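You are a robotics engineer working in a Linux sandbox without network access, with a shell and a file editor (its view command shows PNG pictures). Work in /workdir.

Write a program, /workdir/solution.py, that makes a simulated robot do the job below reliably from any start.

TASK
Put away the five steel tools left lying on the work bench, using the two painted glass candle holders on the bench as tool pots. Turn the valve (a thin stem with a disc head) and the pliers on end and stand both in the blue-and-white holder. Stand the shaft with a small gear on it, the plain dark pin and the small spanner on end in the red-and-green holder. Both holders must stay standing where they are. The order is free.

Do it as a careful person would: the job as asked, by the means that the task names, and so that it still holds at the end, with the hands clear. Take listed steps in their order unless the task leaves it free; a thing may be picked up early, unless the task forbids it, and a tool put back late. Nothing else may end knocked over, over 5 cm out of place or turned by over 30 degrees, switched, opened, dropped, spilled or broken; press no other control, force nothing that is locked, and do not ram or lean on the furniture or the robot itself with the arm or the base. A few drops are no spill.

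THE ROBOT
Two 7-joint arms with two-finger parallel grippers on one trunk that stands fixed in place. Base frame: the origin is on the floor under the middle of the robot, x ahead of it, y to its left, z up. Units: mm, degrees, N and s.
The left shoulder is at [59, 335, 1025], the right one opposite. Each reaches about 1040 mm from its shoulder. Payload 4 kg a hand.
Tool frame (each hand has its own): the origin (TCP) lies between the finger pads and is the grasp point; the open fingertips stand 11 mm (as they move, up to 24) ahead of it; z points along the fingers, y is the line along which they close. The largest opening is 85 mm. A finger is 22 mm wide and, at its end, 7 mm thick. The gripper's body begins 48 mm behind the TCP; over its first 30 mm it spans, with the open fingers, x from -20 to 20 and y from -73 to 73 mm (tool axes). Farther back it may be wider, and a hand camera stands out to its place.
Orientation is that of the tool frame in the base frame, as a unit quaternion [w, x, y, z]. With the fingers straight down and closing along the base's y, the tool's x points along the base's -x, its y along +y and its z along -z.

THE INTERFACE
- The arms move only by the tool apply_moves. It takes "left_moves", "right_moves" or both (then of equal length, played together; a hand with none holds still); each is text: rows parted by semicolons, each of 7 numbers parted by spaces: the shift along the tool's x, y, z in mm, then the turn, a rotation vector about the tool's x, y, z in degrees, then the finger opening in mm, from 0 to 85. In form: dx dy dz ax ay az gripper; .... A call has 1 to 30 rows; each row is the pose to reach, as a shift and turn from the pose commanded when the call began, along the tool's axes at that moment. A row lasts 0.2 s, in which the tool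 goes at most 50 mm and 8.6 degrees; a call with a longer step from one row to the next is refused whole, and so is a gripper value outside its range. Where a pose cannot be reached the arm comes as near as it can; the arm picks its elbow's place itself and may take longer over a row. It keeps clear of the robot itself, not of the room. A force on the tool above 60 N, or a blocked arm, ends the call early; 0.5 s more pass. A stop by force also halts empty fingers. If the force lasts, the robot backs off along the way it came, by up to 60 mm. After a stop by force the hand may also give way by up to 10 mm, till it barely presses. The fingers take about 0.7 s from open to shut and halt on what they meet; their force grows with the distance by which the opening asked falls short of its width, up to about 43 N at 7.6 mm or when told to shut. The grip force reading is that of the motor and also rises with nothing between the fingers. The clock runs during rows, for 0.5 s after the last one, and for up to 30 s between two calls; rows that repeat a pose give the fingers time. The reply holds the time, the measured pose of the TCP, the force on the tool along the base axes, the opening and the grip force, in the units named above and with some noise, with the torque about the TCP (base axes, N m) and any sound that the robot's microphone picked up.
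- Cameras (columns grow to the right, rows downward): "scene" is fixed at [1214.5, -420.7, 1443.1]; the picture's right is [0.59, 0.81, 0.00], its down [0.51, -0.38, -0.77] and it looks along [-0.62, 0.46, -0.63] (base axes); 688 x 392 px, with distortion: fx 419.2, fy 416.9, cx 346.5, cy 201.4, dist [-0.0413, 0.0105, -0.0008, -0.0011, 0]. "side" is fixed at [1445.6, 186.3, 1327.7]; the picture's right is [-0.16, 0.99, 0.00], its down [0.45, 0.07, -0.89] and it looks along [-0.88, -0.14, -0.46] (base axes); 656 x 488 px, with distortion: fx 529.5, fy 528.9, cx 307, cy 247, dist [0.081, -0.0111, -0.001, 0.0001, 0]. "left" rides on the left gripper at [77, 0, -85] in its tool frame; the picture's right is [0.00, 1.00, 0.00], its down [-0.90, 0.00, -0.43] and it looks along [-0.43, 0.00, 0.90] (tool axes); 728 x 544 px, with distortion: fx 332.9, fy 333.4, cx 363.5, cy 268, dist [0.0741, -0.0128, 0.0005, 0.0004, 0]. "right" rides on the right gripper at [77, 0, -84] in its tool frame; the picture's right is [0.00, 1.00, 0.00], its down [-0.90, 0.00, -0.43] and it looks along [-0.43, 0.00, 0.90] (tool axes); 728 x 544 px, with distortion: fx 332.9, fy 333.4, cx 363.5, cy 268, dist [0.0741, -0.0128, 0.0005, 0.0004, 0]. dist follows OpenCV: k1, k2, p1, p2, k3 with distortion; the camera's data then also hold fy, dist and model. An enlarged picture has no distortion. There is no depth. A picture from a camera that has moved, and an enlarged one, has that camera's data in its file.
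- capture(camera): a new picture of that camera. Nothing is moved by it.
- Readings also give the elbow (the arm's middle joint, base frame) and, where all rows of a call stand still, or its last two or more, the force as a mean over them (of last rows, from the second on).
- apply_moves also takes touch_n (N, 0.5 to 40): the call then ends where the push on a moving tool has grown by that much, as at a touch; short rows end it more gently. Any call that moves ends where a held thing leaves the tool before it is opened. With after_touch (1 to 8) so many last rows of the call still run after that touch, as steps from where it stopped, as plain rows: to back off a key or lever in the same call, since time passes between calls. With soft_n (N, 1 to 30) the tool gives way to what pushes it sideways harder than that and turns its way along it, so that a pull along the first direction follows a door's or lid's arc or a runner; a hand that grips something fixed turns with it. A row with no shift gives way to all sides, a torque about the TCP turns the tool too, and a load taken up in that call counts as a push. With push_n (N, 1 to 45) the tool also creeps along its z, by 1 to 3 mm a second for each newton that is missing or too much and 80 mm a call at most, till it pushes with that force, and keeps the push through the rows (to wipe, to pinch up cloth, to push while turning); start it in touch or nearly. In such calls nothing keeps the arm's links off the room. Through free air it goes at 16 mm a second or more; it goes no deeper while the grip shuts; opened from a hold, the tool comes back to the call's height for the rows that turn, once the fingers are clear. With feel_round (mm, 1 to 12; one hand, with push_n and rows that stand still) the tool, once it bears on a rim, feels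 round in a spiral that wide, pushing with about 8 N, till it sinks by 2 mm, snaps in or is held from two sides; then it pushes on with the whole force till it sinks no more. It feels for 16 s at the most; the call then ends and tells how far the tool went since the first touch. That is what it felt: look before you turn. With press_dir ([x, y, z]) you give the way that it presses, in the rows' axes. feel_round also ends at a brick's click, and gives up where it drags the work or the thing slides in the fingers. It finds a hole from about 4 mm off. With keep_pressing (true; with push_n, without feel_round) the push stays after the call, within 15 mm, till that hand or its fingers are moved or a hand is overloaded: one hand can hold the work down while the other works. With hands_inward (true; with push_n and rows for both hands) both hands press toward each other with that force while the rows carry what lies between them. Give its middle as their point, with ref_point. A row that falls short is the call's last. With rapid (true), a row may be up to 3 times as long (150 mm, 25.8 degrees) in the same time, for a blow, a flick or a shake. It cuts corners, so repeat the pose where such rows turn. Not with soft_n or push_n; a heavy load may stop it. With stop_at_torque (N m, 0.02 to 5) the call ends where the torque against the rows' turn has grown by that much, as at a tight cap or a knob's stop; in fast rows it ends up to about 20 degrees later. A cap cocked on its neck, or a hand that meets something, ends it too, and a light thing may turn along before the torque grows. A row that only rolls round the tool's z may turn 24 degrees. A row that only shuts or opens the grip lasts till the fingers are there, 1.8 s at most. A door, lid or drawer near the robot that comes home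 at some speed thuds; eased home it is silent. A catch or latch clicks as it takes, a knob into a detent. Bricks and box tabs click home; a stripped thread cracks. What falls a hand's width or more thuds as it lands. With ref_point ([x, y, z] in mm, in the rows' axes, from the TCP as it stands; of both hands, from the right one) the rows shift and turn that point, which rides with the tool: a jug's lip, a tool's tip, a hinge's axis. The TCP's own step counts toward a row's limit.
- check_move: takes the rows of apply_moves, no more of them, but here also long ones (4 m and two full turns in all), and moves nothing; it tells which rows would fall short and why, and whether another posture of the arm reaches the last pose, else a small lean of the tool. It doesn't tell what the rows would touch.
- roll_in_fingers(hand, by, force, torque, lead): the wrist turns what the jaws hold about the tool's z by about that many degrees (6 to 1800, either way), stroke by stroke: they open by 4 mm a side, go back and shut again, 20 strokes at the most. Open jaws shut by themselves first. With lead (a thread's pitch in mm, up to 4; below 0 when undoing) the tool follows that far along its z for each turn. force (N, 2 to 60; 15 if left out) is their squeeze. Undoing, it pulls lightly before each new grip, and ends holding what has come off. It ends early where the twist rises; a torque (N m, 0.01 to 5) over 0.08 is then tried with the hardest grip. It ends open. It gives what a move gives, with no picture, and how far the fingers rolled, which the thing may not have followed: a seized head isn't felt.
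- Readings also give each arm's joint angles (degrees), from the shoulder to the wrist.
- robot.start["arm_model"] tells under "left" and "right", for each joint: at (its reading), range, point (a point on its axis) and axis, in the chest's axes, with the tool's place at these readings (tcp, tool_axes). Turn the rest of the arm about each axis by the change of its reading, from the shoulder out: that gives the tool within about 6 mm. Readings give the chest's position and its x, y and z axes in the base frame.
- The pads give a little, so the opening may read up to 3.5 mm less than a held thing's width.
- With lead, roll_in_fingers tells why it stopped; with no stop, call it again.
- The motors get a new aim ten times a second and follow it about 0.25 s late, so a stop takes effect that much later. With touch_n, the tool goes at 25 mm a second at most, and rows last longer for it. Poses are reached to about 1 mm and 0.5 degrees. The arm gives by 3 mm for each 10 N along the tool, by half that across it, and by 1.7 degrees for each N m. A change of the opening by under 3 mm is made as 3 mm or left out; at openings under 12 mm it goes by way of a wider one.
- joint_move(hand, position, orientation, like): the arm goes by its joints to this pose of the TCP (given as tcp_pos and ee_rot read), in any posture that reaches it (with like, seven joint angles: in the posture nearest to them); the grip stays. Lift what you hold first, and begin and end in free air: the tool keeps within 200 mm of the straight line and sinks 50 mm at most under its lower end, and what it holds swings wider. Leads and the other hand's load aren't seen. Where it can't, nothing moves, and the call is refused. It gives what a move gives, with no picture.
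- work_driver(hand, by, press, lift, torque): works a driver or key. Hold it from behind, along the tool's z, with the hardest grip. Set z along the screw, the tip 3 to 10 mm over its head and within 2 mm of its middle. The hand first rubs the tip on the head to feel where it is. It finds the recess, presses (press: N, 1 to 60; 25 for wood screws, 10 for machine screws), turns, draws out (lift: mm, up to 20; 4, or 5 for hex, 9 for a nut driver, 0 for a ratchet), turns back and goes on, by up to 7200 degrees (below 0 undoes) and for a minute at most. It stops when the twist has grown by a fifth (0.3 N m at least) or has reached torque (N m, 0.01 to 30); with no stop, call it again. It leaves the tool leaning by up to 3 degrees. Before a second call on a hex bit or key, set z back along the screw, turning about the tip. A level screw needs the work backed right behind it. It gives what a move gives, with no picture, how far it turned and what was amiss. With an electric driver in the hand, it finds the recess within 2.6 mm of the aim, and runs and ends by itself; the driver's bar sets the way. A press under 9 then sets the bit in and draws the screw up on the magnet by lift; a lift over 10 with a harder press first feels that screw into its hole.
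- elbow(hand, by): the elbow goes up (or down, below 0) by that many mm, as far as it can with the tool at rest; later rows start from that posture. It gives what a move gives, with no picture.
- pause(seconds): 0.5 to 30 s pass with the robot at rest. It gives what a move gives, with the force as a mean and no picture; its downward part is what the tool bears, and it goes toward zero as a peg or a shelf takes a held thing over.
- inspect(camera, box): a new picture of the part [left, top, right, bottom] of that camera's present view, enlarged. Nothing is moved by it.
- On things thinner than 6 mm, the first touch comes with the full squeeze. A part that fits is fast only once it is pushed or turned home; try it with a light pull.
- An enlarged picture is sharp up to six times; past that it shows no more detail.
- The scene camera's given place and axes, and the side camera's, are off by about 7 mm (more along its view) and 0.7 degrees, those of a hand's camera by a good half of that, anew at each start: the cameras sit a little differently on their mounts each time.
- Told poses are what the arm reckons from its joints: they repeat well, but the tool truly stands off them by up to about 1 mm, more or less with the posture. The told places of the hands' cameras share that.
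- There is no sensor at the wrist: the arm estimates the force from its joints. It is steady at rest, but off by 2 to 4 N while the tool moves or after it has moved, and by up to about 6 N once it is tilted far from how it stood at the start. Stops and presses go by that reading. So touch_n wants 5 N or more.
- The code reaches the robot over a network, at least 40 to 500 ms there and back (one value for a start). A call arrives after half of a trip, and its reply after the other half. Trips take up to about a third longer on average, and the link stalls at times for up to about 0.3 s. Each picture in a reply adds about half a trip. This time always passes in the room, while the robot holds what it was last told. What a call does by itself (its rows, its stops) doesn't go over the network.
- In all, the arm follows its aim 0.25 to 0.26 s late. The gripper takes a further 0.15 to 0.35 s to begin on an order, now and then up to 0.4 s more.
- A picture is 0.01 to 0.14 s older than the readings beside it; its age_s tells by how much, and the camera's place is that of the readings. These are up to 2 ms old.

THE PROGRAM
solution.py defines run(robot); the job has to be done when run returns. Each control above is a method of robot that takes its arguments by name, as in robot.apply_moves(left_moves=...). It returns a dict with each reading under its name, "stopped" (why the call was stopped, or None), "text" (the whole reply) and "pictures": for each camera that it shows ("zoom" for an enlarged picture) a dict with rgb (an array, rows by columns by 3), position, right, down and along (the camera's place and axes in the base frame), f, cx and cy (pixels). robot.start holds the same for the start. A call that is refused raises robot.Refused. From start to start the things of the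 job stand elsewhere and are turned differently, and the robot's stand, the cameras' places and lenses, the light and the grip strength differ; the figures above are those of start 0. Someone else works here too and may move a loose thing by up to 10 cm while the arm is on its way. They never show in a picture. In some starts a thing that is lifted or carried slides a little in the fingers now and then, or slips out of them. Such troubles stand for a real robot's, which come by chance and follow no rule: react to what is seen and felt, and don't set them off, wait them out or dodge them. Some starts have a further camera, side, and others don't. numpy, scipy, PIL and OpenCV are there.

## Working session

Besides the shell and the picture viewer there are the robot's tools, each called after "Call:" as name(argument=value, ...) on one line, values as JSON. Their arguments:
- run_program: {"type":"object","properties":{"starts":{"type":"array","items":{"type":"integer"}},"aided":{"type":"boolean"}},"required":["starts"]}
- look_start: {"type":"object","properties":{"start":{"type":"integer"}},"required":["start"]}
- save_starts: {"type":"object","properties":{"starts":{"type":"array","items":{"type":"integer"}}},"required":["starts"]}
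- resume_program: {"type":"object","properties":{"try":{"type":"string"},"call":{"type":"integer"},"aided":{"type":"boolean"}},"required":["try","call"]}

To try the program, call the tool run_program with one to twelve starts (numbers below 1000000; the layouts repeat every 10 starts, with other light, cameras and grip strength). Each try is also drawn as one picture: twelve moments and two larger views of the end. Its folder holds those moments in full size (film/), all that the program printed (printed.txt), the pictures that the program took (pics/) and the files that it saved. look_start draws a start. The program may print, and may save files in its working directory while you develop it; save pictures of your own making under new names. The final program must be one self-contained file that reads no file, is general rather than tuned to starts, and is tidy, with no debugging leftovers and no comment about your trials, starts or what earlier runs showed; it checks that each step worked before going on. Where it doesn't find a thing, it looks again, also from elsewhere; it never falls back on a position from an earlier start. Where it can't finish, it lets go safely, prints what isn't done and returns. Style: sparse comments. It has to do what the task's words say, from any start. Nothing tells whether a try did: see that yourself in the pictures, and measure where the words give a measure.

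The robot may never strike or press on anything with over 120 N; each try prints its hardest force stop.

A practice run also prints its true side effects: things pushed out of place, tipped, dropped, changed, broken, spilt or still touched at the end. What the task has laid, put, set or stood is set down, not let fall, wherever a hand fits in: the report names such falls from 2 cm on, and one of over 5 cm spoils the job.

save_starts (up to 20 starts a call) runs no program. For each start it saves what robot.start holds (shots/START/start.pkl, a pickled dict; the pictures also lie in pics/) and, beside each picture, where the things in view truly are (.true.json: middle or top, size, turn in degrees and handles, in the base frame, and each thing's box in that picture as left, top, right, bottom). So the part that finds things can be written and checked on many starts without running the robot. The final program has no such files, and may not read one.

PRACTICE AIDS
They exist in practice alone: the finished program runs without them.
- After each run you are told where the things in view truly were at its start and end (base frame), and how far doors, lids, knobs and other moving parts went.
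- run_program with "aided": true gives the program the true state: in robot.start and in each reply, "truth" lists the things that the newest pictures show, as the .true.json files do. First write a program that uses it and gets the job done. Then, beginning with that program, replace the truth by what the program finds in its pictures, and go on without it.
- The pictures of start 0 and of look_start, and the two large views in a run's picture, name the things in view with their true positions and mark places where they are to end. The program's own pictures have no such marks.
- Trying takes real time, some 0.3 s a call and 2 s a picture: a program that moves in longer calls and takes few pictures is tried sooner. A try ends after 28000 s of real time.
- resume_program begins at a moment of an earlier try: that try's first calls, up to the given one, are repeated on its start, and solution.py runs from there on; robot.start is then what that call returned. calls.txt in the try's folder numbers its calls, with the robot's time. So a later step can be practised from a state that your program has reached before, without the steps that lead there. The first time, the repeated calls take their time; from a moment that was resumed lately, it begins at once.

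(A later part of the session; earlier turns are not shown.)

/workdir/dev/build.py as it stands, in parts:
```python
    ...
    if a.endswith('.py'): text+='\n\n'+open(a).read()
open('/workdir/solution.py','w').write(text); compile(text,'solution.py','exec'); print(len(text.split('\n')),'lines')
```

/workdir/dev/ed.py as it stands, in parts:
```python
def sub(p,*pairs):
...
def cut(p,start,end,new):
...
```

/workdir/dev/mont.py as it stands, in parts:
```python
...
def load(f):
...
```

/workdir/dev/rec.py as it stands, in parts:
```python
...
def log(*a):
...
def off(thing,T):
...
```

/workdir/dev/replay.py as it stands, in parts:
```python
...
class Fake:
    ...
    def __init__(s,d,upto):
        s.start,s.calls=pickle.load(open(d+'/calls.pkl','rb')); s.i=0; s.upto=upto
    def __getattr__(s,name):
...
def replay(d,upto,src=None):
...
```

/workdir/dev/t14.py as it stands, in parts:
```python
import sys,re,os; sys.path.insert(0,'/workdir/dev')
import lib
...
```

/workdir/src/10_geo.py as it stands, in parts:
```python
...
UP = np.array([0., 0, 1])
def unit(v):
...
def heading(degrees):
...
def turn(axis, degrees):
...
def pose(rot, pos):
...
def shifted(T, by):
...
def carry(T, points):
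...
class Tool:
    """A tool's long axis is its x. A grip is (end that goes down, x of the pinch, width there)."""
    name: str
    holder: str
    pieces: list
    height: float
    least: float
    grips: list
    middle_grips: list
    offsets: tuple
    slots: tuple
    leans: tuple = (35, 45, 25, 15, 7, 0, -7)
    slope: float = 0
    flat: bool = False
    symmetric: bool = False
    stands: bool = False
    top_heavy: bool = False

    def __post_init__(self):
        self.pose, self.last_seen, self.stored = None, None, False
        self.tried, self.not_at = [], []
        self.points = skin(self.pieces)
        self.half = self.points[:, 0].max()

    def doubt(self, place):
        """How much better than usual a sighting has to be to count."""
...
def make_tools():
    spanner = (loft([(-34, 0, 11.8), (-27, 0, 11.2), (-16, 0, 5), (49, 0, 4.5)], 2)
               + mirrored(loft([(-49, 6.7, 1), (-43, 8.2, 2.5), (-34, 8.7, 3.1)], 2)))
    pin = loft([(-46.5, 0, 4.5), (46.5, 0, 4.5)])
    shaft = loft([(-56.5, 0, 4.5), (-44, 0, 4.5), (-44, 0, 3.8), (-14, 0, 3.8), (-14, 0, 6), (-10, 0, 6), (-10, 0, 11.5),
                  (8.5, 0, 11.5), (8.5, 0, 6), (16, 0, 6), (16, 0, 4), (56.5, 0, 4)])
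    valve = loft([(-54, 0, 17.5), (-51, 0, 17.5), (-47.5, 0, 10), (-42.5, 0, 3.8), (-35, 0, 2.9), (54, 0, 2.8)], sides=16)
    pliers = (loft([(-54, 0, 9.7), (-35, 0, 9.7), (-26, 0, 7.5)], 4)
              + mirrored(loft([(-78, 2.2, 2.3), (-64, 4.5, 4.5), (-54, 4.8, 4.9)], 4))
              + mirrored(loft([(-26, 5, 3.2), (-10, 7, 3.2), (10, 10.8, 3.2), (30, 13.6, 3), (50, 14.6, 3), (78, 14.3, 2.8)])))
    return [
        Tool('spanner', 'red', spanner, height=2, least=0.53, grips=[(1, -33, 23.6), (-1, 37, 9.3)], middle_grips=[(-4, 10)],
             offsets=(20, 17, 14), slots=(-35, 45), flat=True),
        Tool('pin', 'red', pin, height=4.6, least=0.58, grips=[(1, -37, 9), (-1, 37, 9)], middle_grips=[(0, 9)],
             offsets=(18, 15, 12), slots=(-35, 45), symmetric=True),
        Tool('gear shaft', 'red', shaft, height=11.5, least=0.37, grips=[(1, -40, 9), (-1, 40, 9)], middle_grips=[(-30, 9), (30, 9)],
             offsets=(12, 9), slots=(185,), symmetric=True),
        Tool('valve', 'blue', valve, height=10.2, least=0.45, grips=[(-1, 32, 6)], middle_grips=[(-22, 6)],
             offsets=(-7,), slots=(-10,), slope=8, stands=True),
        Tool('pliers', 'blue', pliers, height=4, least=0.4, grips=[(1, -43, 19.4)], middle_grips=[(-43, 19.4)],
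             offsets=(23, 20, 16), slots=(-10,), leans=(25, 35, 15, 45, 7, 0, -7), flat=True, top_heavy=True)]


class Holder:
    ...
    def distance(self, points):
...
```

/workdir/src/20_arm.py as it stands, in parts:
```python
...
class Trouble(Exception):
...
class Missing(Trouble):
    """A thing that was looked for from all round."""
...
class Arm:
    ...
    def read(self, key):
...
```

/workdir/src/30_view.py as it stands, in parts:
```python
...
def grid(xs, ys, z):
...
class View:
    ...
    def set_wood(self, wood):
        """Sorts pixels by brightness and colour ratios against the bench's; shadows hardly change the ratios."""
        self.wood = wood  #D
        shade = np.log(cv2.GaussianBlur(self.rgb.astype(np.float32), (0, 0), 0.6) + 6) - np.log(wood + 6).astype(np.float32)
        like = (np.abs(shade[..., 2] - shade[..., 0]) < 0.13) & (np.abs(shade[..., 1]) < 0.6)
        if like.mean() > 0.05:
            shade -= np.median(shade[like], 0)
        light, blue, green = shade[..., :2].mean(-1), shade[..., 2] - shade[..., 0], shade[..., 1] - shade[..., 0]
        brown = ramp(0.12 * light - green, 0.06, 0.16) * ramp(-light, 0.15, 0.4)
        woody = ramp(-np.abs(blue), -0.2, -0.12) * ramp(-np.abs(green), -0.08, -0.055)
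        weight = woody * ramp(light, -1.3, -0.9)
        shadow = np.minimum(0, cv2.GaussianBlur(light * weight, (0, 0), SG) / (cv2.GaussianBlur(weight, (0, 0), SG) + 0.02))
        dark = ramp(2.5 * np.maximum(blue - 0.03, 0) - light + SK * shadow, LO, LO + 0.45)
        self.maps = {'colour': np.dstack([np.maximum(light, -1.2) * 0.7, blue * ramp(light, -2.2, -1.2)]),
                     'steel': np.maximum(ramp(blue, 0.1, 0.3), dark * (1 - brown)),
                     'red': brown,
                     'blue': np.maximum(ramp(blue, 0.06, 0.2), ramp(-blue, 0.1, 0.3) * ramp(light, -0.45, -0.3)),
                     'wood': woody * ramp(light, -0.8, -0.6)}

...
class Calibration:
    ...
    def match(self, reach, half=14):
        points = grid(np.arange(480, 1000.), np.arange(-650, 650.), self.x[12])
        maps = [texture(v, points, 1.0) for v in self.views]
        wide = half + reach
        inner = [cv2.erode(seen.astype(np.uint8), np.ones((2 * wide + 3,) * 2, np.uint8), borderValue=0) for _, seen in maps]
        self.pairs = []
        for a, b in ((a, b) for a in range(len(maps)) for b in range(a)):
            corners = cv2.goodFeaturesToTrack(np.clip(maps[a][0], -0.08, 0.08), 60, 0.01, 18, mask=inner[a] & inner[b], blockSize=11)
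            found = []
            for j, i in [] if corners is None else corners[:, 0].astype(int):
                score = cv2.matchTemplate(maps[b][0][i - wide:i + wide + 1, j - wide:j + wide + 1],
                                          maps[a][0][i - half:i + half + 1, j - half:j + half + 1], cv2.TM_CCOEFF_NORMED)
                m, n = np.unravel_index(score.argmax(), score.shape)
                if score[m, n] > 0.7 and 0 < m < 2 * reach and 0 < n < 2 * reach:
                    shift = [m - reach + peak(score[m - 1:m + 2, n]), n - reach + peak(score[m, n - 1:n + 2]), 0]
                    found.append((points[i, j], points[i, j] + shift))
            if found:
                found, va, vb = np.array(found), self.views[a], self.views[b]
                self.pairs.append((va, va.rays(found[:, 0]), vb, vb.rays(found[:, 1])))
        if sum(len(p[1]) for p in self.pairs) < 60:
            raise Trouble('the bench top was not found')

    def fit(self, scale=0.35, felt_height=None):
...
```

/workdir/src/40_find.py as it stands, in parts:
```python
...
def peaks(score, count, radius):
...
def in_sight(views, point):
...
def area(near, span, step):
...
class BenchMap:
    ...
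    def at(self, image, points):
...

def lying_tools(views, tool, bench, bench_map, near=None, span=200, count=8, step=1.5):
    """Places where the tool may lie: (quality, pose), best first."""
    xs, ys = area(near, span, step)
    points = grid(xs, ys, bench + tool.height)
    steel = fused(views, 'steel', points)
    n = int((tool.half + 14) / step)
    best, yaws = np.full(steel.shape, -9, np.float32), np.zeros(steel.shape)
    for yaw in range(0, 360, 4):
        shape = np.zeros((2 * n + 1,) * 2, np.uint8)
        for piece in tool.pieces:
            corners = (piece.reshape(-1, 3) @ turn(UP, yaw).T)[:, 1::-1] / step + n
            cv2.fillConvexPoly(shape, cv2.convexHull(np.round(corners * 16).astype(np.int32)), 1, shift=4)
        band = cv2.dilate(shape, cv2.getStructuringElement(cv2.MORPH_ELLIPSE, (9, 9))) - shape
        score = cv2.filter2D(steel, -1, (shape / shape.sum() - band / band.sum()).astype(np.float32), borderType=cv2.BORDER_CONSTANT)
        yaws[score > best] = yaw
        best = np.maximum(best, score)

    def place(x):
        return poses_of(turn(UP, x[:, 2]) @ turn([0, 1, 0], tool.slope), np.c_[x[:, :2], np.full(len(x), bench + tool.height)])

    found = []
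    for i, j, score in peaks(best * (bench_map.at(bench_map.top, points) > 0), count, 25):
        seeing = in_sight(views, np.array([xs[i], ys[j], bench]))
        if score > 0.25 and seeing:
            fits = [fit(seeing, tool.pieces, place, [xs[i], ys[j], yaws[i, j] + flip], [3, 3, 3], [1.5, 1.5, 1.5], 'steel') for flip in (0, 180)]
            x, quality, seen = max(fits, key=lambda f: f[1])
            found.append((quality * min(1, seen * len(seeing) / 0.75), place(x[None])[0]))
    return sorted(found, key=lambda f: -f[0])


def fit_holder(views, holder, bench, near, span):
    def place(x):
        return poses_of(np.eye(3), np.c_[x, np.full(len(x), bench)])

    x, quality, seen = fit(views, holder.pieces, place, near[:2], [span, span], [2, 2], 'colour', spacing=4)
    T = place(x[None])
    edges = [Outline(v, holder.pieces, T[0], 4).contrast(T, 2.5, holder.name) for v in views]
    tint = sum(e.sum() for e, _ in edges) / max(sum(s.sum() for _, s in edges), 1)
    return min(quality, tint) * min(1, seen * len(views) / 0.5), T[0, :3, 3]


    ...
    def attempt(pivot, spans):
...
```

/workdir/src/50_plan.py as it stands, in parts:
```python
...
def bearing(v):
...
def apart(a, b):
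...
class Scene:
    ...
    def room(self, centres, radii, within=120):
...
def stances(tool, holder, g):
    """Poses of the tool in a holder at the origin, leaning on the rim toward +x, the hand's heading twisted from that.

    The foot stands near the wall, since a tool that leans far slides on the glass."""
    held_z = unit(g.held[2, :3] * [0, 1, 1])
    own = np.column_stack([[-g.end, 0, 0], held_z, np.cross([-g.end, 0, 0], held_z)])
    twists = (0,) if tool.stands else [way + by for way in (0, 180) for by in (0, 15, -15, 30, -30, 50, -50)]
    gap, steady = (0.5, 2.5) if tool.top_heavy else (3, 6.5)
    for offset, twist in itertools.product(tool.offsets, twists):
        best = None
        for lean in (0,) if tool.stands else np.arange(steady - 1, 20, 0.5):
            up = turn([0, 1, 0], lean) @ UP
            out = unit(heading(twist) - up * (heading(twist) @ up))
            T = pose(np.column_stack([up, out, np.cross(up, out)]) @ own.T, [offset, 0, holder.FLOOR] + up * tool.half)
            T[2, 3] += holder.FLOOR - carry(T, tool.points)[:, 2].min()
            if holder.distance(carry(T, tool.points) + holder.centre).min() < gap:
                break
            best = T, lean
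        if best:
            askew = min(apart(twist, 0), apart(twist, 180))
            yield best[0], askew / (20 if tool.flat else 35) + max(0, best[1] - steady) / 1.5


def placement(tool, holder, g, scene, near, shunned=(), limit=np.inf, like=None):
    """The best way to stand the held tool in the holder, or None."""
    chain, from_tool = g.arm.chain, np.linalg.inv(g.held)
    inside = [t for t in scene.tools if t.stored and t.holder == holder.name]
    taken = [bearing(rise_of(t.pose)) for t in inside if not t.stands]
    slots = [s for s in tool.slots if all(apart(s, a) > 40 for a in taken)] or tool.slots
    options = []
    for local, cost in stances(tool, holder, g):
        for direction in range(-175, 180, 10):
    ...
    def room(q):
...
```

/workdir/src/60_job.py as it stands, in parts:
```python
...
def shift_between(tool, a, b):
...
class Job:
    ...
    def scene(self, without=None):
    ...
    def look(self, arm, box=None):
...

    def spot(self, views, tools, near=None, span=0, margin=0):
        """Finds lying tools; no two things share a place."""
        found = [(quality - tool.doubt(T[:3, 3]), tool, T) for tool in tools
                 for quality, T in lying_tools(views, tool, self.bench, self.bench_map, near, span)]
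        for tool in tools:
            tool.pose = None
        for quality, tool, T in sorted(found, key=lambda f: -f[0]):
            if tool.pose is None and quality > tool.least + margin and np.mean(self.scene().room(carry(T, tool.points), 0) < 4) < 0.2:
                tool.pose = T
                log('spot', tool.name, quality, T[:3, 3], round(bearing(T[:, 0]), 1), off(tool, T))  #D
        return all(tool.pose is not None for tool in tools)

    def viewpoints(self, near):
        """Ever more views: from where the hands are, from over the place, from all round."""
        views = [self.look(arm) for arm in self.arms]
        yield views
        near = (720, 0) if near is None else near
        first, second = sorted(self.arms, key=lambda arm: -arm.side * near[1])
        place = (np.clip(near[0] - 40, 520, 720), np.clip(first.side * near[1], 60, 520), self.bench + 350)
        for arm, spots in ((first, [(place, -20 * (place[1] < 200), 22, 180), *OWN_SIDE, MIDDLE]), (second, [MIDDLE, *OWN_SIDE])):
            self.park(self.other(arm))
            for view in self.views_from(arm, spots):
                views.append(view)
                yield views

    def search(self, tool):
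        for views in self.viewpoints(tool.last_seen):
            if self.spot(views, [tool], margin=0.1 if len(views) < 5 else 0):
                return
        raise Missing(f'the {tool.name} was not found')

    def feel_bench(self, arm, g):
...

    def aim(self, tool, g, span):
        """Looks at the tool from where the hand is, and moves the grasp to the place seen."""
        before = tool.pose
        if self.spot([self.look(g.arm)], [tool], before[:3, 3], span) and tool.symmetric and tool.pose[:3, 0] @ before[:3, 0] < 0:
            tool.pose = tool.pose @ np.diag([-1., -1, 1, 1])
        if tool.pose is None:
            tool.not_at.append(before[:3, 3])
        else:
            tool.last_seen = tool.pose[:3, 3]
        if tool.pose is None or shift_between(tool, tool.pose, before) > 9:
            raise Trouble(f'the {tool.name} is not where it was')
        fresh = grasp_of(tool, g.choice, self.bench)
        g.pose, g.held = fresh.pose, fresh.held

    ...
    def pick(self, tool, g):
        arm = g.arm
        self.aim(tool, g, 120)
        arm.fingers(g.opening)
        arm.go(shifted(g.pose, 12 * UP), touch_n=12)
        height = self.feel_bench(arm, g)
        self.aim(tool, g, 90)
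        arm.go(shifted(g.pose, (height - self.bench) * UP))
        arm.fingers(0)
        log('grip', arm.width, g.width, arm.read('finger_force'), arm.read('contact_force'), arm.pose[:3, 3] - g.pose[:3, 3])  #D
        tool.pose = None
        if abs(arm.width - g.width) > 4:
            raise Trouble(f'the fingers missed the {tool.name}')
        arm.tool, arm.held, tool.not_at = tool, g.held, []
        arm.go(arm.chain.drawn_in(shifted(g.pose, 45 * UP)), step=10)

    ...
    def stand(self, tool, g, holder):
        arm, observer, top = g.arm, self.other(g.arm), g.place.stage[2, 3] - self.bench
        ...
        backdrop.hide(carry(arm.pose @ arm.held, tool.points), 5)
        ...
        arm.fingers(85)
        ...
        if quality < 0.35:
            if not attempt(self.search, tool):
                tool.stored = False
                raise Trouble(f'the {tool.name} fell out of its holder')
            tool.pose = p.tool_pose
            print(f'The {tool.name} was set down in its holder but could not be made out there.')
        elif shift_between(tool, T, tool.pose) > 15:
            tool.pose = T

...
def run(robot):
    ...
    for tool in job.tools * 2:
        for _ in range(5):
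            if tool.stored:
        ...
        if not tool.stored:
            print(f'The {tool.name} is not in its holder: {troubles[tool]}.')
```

```bash
cd /workdir && cat > /tmp/e.py <<'EOF'
exec(open('dev/ed.py').read())
sub('src/30_view.py',("(0, 0), SG) / (cv2.GaussianBlur(weight, (0, 0), SG)","(0, 0), 18) / (cv2.GaussianBlur(weight, (0, 0), 18)"),("light + SK * shadow, LO, LO + 0.45)","light + shadow, 0.35, 0.8)"))
sub('src/10_geo.py',
 ("    offsets: tuple\n",""),
 ("    stands: bool = False\n    top_heavy: bool = False\n","    rest_lean: float = 4.5\n"),
 ("             offsets=(20, 17, 14), slots","             slots"),("             offsets=(18, 15, 12), slots","             slots"),
 ("             offsets=(12, 9), slots","             slots"),("             offsets=(-7,), slots=(-10,), slope=8, stands=True)","             slots=(-10,), slope=8, rest_lean=0)"),
 ("             offsets=(23, 20, 16), slots","             slots"),("flat=True, top_heavy=True","flat=True, rest_lean=2.5"),
 ("        self.half = self.points[:, 0].max()\n","        self.half, self.stands = self.points[:, 0].max(), self.rest_lean == 0\n"))
cut('src/50_plan.py',"    gap, steady = ","def placement(",'''    for more, twist in itertools.product((0,) if tool.stands else (0, 3, 6), twists):
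        up = turn([0, 1, 0], tool.rest_lean + more) @ UP
        out = unit(heading(twist) - up * (heading(twist) @ up))
        T = pose(np.column_stack([up, out, np.cross(up, out)]) @ own.T, up * tool.half)
        T[2, 3] += holder.FLOOR - carry(T, tool.points)[:, 2].min()
        shifts = np.arange(0, 32, 0.25)[:, None] * heading(0)
        gaps = holder.distance(carry(T, tool.points) + holder.centre + shifts[:, None]).min(1)
        askew = min(apart(twist, 0), apart(twist, 180))
        yield shifted(T, -7 * heading(0) if tool.stands else shifts[np.argmax(gaps < 0.7) - 1]), askew / (20 if tool.flat else 35) + more / 1.5


''')
cut('src/40_find.py',"def lying_tools(","    xs, ys = area(near, span, step)\n    points = grid(xs, ys, bench + tool.height)",'''def lying_tools(views, tool, bench, bench_map, expected=None, count=8, step=1.5):
    """Places where the tool may lie, anywhere or round an expected pose: (quality, pose)."""
    near, span = None if expected is None else expected[:3, 3], 120
''')
cut('src/40_find.py',"    found = []\n    for i, j, score in peaks(best","def fit_holder(",'''    starts = [(xs[i], ys[j], yaws[i, j] + flip) for i, j, score in peaks(best * (bench_map.at(bench_map.top, points) > 0), count, 25)
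              if score > 0.25 for flip in (0, 180)]
    if expected is not None:
        starts.append((*near[:2], bearing(expected[:, 0])))
    for start in starts:
        seeing = in_sight(views, np.array([*start[:2], bench]))
        if seeing:
            x, quality, seen = fit(seeing, tool.pieces, place, start, [3, 3, 3], [1.5, 1.5, 1.5], 'steel')
            yield quality * min(1, seen * len(seeing) / 0.75), place(x[None])[0]


''')
sub('src/40_find.py',("    near, span = None if expected is None else expected[:3, 3], 120\n    xs, ys = area(near, span, step)\n    points = grid(xs, ys, bench + tool.height)","    xs, ys = area(None if expected is None else expected[:3, 3], 120, step)\n    points = grid(xs, ys, bench + tool.height)"),
 ("starts.append((*near[:2],","starts.append((*expected[:2, 3],"))
cut('src/60_job.py',"    def spot(self, views","    def viewpoints(",'''    def spot(self, views, tools, expected=None, margin=0):
        """Finds lying tools; no two things share a place, and the expected pose wins a near tie."""
        found = []
        for tool in tools:
            tool.pose = None
            for quality, T in lying_tools(views, tool, self.bench, self.bench_map, expected):
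                quality -= tool.doubt(T[:3, 3])
                if quality > tool.least + margin:
                    found.append((quality + 0.12 * (expected is not None and shift_between(tool, T, expected) < 9), tool, T))
        for quality, tool, T in sorted(found, key=lambda f: -f[0]):
            if tool.pose is None and np.mean(self.scene().room(carry(T, tool.points), 0) < 4) < 0.2:
                tool.pose = T
                log('spot', tool.name, quality, T[:3, 3], round(bearing(T[:, 0]), 1), off(tool, T))  #D
        return all(tool.pose is not None for tool in tools)

''')
cut('src/60_job.py',"    def aim(self","        fresh = grasp_of",'''    def aim(self, tool, g):
        """Looks at the tool from where the hand is, and moves the grasp to the place seen."""
        before = tool.pose
        if not self.spot([self.look(g.arm)], [tool], before):
            tool.not_at.append(before[:3, 3])
            raise Trouble(f'the {tool.name} is gone from its place')
        tool.last_seen = tool.pose[:3, 3]
        if shift_between(tool, tool.pose, before) > 9:
            tool.tried.pop()
            raise Trouble(f'the {tool.name} is not where it was')
''')
sub('src/60_job.py',("self.aim(tool, g, 120)","self.aim(tool, g)"),("self.aim(tool, g, 90)","self.aim(tool, g)"),
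 ("""            if not attempt(self.search, tool):
                tool.stored = False
                raise Trouble(f'the {tool.name} fell out of its holder')
            tool.pose = p.tool_pose
            print(f'The {tool.name} was set down in its holder but could not be made out there.')
        elif shift_between""","""            tool.pose, tool.stored = None, False
            raise Trouble(f'the {tool.name} is not seen in its holder')
        if shift_between"""),
 ("        raise Missing(f'the {tool.name} was not found')\n","""        centre = self.holders[tool.holder].centre
        if tool.last_seen is not None and np.linalg.norm((tool.last_seen - centre)[:2]) < 60:
            raise Missing('it was last seen over that holder and may be hidden in it')
        raise Missing('it was not found')
"""),
 ("for _ in range(5):","for _ in range(7):"),
 ("is not in its holder: {troubles[tool]}","is not known to be in its holder: {troubles[tool]}"))
EOF
python3 /tmp/e.py; sed -n '/^def stances/,/^def placement/p' src/50_plan.py; python3 dev/sim.py 0 2 3 5 7; python3 dev/build.py
```

```text
def stances(tool, holder, g):
    """Poses of the tool in a holder at the origin, leaning on the rim toward +x, the hand's heading twisted from that.

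    The foot stands near the wall, since a tool that leans far slides on the glass."""
    held_z = unit(g.held[2, :3] * [0, 1, 1])
    own = np.column_stack([[-g.end, 0, 0], held_z, np.cross([-g.end, 0, 0], held_z)])
    twists = (0,) if tool.stands else [way + by for way in (0, 180) for by in (0, 15, -15, 30, -30, 50, -50)]
    for more, twist in itertools.product((0,) if tool.stands else (0, 3, 6), twists):
        up = turn([0, 1, 0], tool.rest_lean + more) @ UP
        out = unit(heading(twist) - up * (heading(twist) @ up))
        T = pose(np.column_stack([up, out, np.cross(up, out)]) @ own.T, up * tool.half)
        T[2, 3] += holder.FLOOR - carry(T, tool.points)[:, 2].min()
        shifts = np.arange(0, 32, 0.25)[:, None] * heading(0)
        gaps = holder.distance(carry(T, tool.points) + holder.centre + shifts[:, None]).min(1)
        askew = min(apart(twist, 0), apart(twist, 180))
        yield shifted(T, -7 * heading(0) if tool.stands else shifts[np.argmax(gaps < 0.7) - 1]), askew / (20 if tool.flat else 35) + more / 1.5


def placement(tool, holder, g, scene, near, shunned=(), limit=np.inf, like=None):
layout 0
   spanne r (1, -33, 23.6, 45, 1, 0, 0) c 0.7 0.8 lean 4.5 dir 45 az 45 pitch 50 room 4.9 dq 87.0 0.6s
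   pin r (1, -37, 9, 35, 1, 0, 0) c 0.0 1.1 lean 4.5 dir -25 az -25 pitch 39 room 6.9 dq 157.0 0.2s
   gear s l (1, -40, 9, 35, 1, 0, 0) c 0.0 1.3 lean 4.5 dir -175 az -9 pitch 31 room 12.0 dq 180.0 0.3s
   valve l (-1, 32, 6, 35, 1, 14, 0) c 4.3 0.8 lean 0.0 dir 0 az -5 pitch 27 room 8.0 dq 121.0 0.2s
   pliers l (1, -43, 19.4, 25, 1, 0, 0) c 0.0 1.0 lean 2.5 dir -5 az -5 pitch 28 room 12.0 dq 85.0 0.3s
layout 2
   spanne r (1, -33, 23.6, 35, 1, 0, 0) c 0.0 2.1 lean 4.5 dir 45 az 45 pitch 39 room 3.2 dq 164.0 1.2s
   pin r (1, -37, 9, 35, 1, 0, 0) c 0.0 1.1 lean 4.5 dir -25 az -25 pitch 39 room 6.9 dq 157.0 0.2s
   gear s r (1, -40, 9, 35, 1, 0, 0) c 0.0 1.0 lean 4.5 dir -175 az 5 pitch 30 room 12.0 dq 101.0 0.7s
   valve l (-1, 32, 6, 35, 1, 0, 0) c 0.0 0.7 lean 0.0 dir 0 az -5 pitch 27 room 8.0 dq 115.0 0.1s
   pliers l (1, -43, 19.4, 25, 1, 0, 0) c 0.0 1.1 lean 2.5 dir -15 az -15 pitch 27 room 12.0 dq 111.0 0.3s
layout 3
   spanne r (1, -33, 23.6, 45, 1, 0, 0) c 0.7 0.8 lean 4.5 dir 45 az 45 pitch 50 room 4.9 dq 93.0 0.7s
   pin r (1, -37, 9, 35, 1, 0, 0) c 0.0 1.2 lean 4.5 dir -25 az -25 pitch 39 room 6.9 dq 160.0 0.2s
   gear s l (1, -40, 9, 35, 1, 0, 0) c 0.0 0.9 lean 4.5 dir -175 az 5 pitch 30 room 12.0 dq 179.0 0.3s
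   valve l (-1, 32, 6, 35, 1, 0, 0) c 0.7 0.8 lean 0.0 dir 0 az -5 pitch 27 room 8.0 dq 119.0 0.2s
   pliers l (1, -43, 19.4, 25, 1, 0, 0) c 0.0 1.0 lean 2.5 dir -15 az -15 pitch 27 room 12.0 dq 82.0 0.3s
layout 5
   spanne r (1, -33, 23.6, 45, 1, 0, 0) c 0.7 0.8 lean 4.5 dir 45 az 45 pitch 50 room 4.9 dq 107.0 0.5s
   pin r (1, -37, 9, 45, 1, 0, 0) c 0.7 1.0 lean 4.5 dir -35 az -35 pitch 50 room 4.6 dq 114.0 0.5s
   gear s l (1, -40, 9, 35, 1, 0, 0) c 0.0 0.8 lean 4.5 dir -175 az 5 pitch 30 room 12.0 dq 180.0 0.5s
   valve l (-1, 32, 6, 35, 1, 0, 0) c 0.6 0.7 lean 0.0 dir 0 az -5 pitch 27 room 8.0 dq 110.0 0.1s
   pliers l (1, -43, 19.4, 25, 1, 0, 0) c 0.0 1.1 lean 2.5 dir -15 az -15 pitch 27 room 12.0 dq 103.0 0.3s
layout 7
   spanne r (1, -33, 23.6, 45, 1, 0, 0) c 0.7 0.8 lean 4.5 dir -35 az -35 pitch 50 room 4.9 dq 128.0 1.1s
   pin r (1, -37, 9, 35, 1, 0, 0) c 0.0 1.1 lean 4.5 dir 45 az 45 pitch 39 room 4.1 dq 121.0 0.2s
   gear s r (1, -40, 9, 35, 1, 0, 0) c 0.0 0.8 lean 4.5 dir -175 az 5 pitch 30 room 12.0 dq 96.0 0.7s
   valve l (-1, 32, 6, 35, 1, 0, 0) c 0.0 0.6 lean 0.0 dir 0 az -5 pitch 27 room 8.0 dq 110.0 0.1s
   pliers l (1, -43, 19.4, 25, 1, 0, 0) c 0.0 1.2 lean 2.5 dir -15 az -15 pitch 27 room 12.0 dq 134.0 0.3s
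1496 lines
```

```bash
cd /workdir && cat > dev/t15.py <<'EOF'
import sys,glob; sys.path.insert(0,'/workdir/dev')
from replay import *
import numpy as np
from multiprocessing import Pool
def one(d):
    G,F=replay(d,18,'/workdir/solution.py'); job=F['run']['job']; views=job.calibration.views; out=d[-3:]
    for t in job.tools:
        c=[x for x in pickle.load(open(d+'/calls.pkl','rb'))[0]['truth'] if x['name']==G['_NAMES'][t.name]][0]['centre']
        f=[(q,np.linalg.norm(T[:2,3]-c[:2])) for q,T in G['lying_tools'](views,t,job.bench,job.bench_map)]
        out+=' | %s %.2f/%.2f'%(t.name[:5],max([q for q,e in f if e<8]+[0]),max([q for q,e in f if e>40]+[0]))
    return out
with Pool(2) as p: print('\n'.join(p.map(one,sorted(glob.glob('/workdir/runs/%s_*'%sys.argv[1])))))
EOF
OMP_NUM_THREADS=1 python3 dev/t15.py 011
```

```text
100 | spann 0.80/0.45 | pin 0.95/0.47 | gear  0.68/0.36 | valve 0.63/0.35 | plier 0.71/0.22
101 | spann 0.70/0.41 | pin 0.86/0.40 | gear  0.57/0.30 | valve 0.64/0.37 | plier 0.76/0.27
102 | spann 0.78/0.44 | pin 0.90/0.43 | gear  0.61/0.30 | valve 0.65/0.42 | plier 0.78/0.20
103 | spann 0.83/0.44 | pin 0.83/0.55 | gear  0.62/0.31 | valve 0.67/0.52 | plier 0.66/0.18
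104 | spann 0.82/0.46 | pin 0.92/0.47 | gear  0.62/0.31 | valve 0.69/0.39 | plier 0.80/0.20
107 | spann 0.71/0.37 | pin 0.79/0.44 | gear  0.55/0.33 | valve 0.63/0.44 | plier 0.73/0.15
108 | spann 0.68/0.41 | pin 0.81/0.43 | gear  0.54/0.38 | valve 0.59/0.38 | plier 0.74/0.22
109 | spann 0.78/0.42 | pin 0.76/0.42 | gear  0.64/0.25 | valve 0.70/0.34 | plier 0.72/0.18
```

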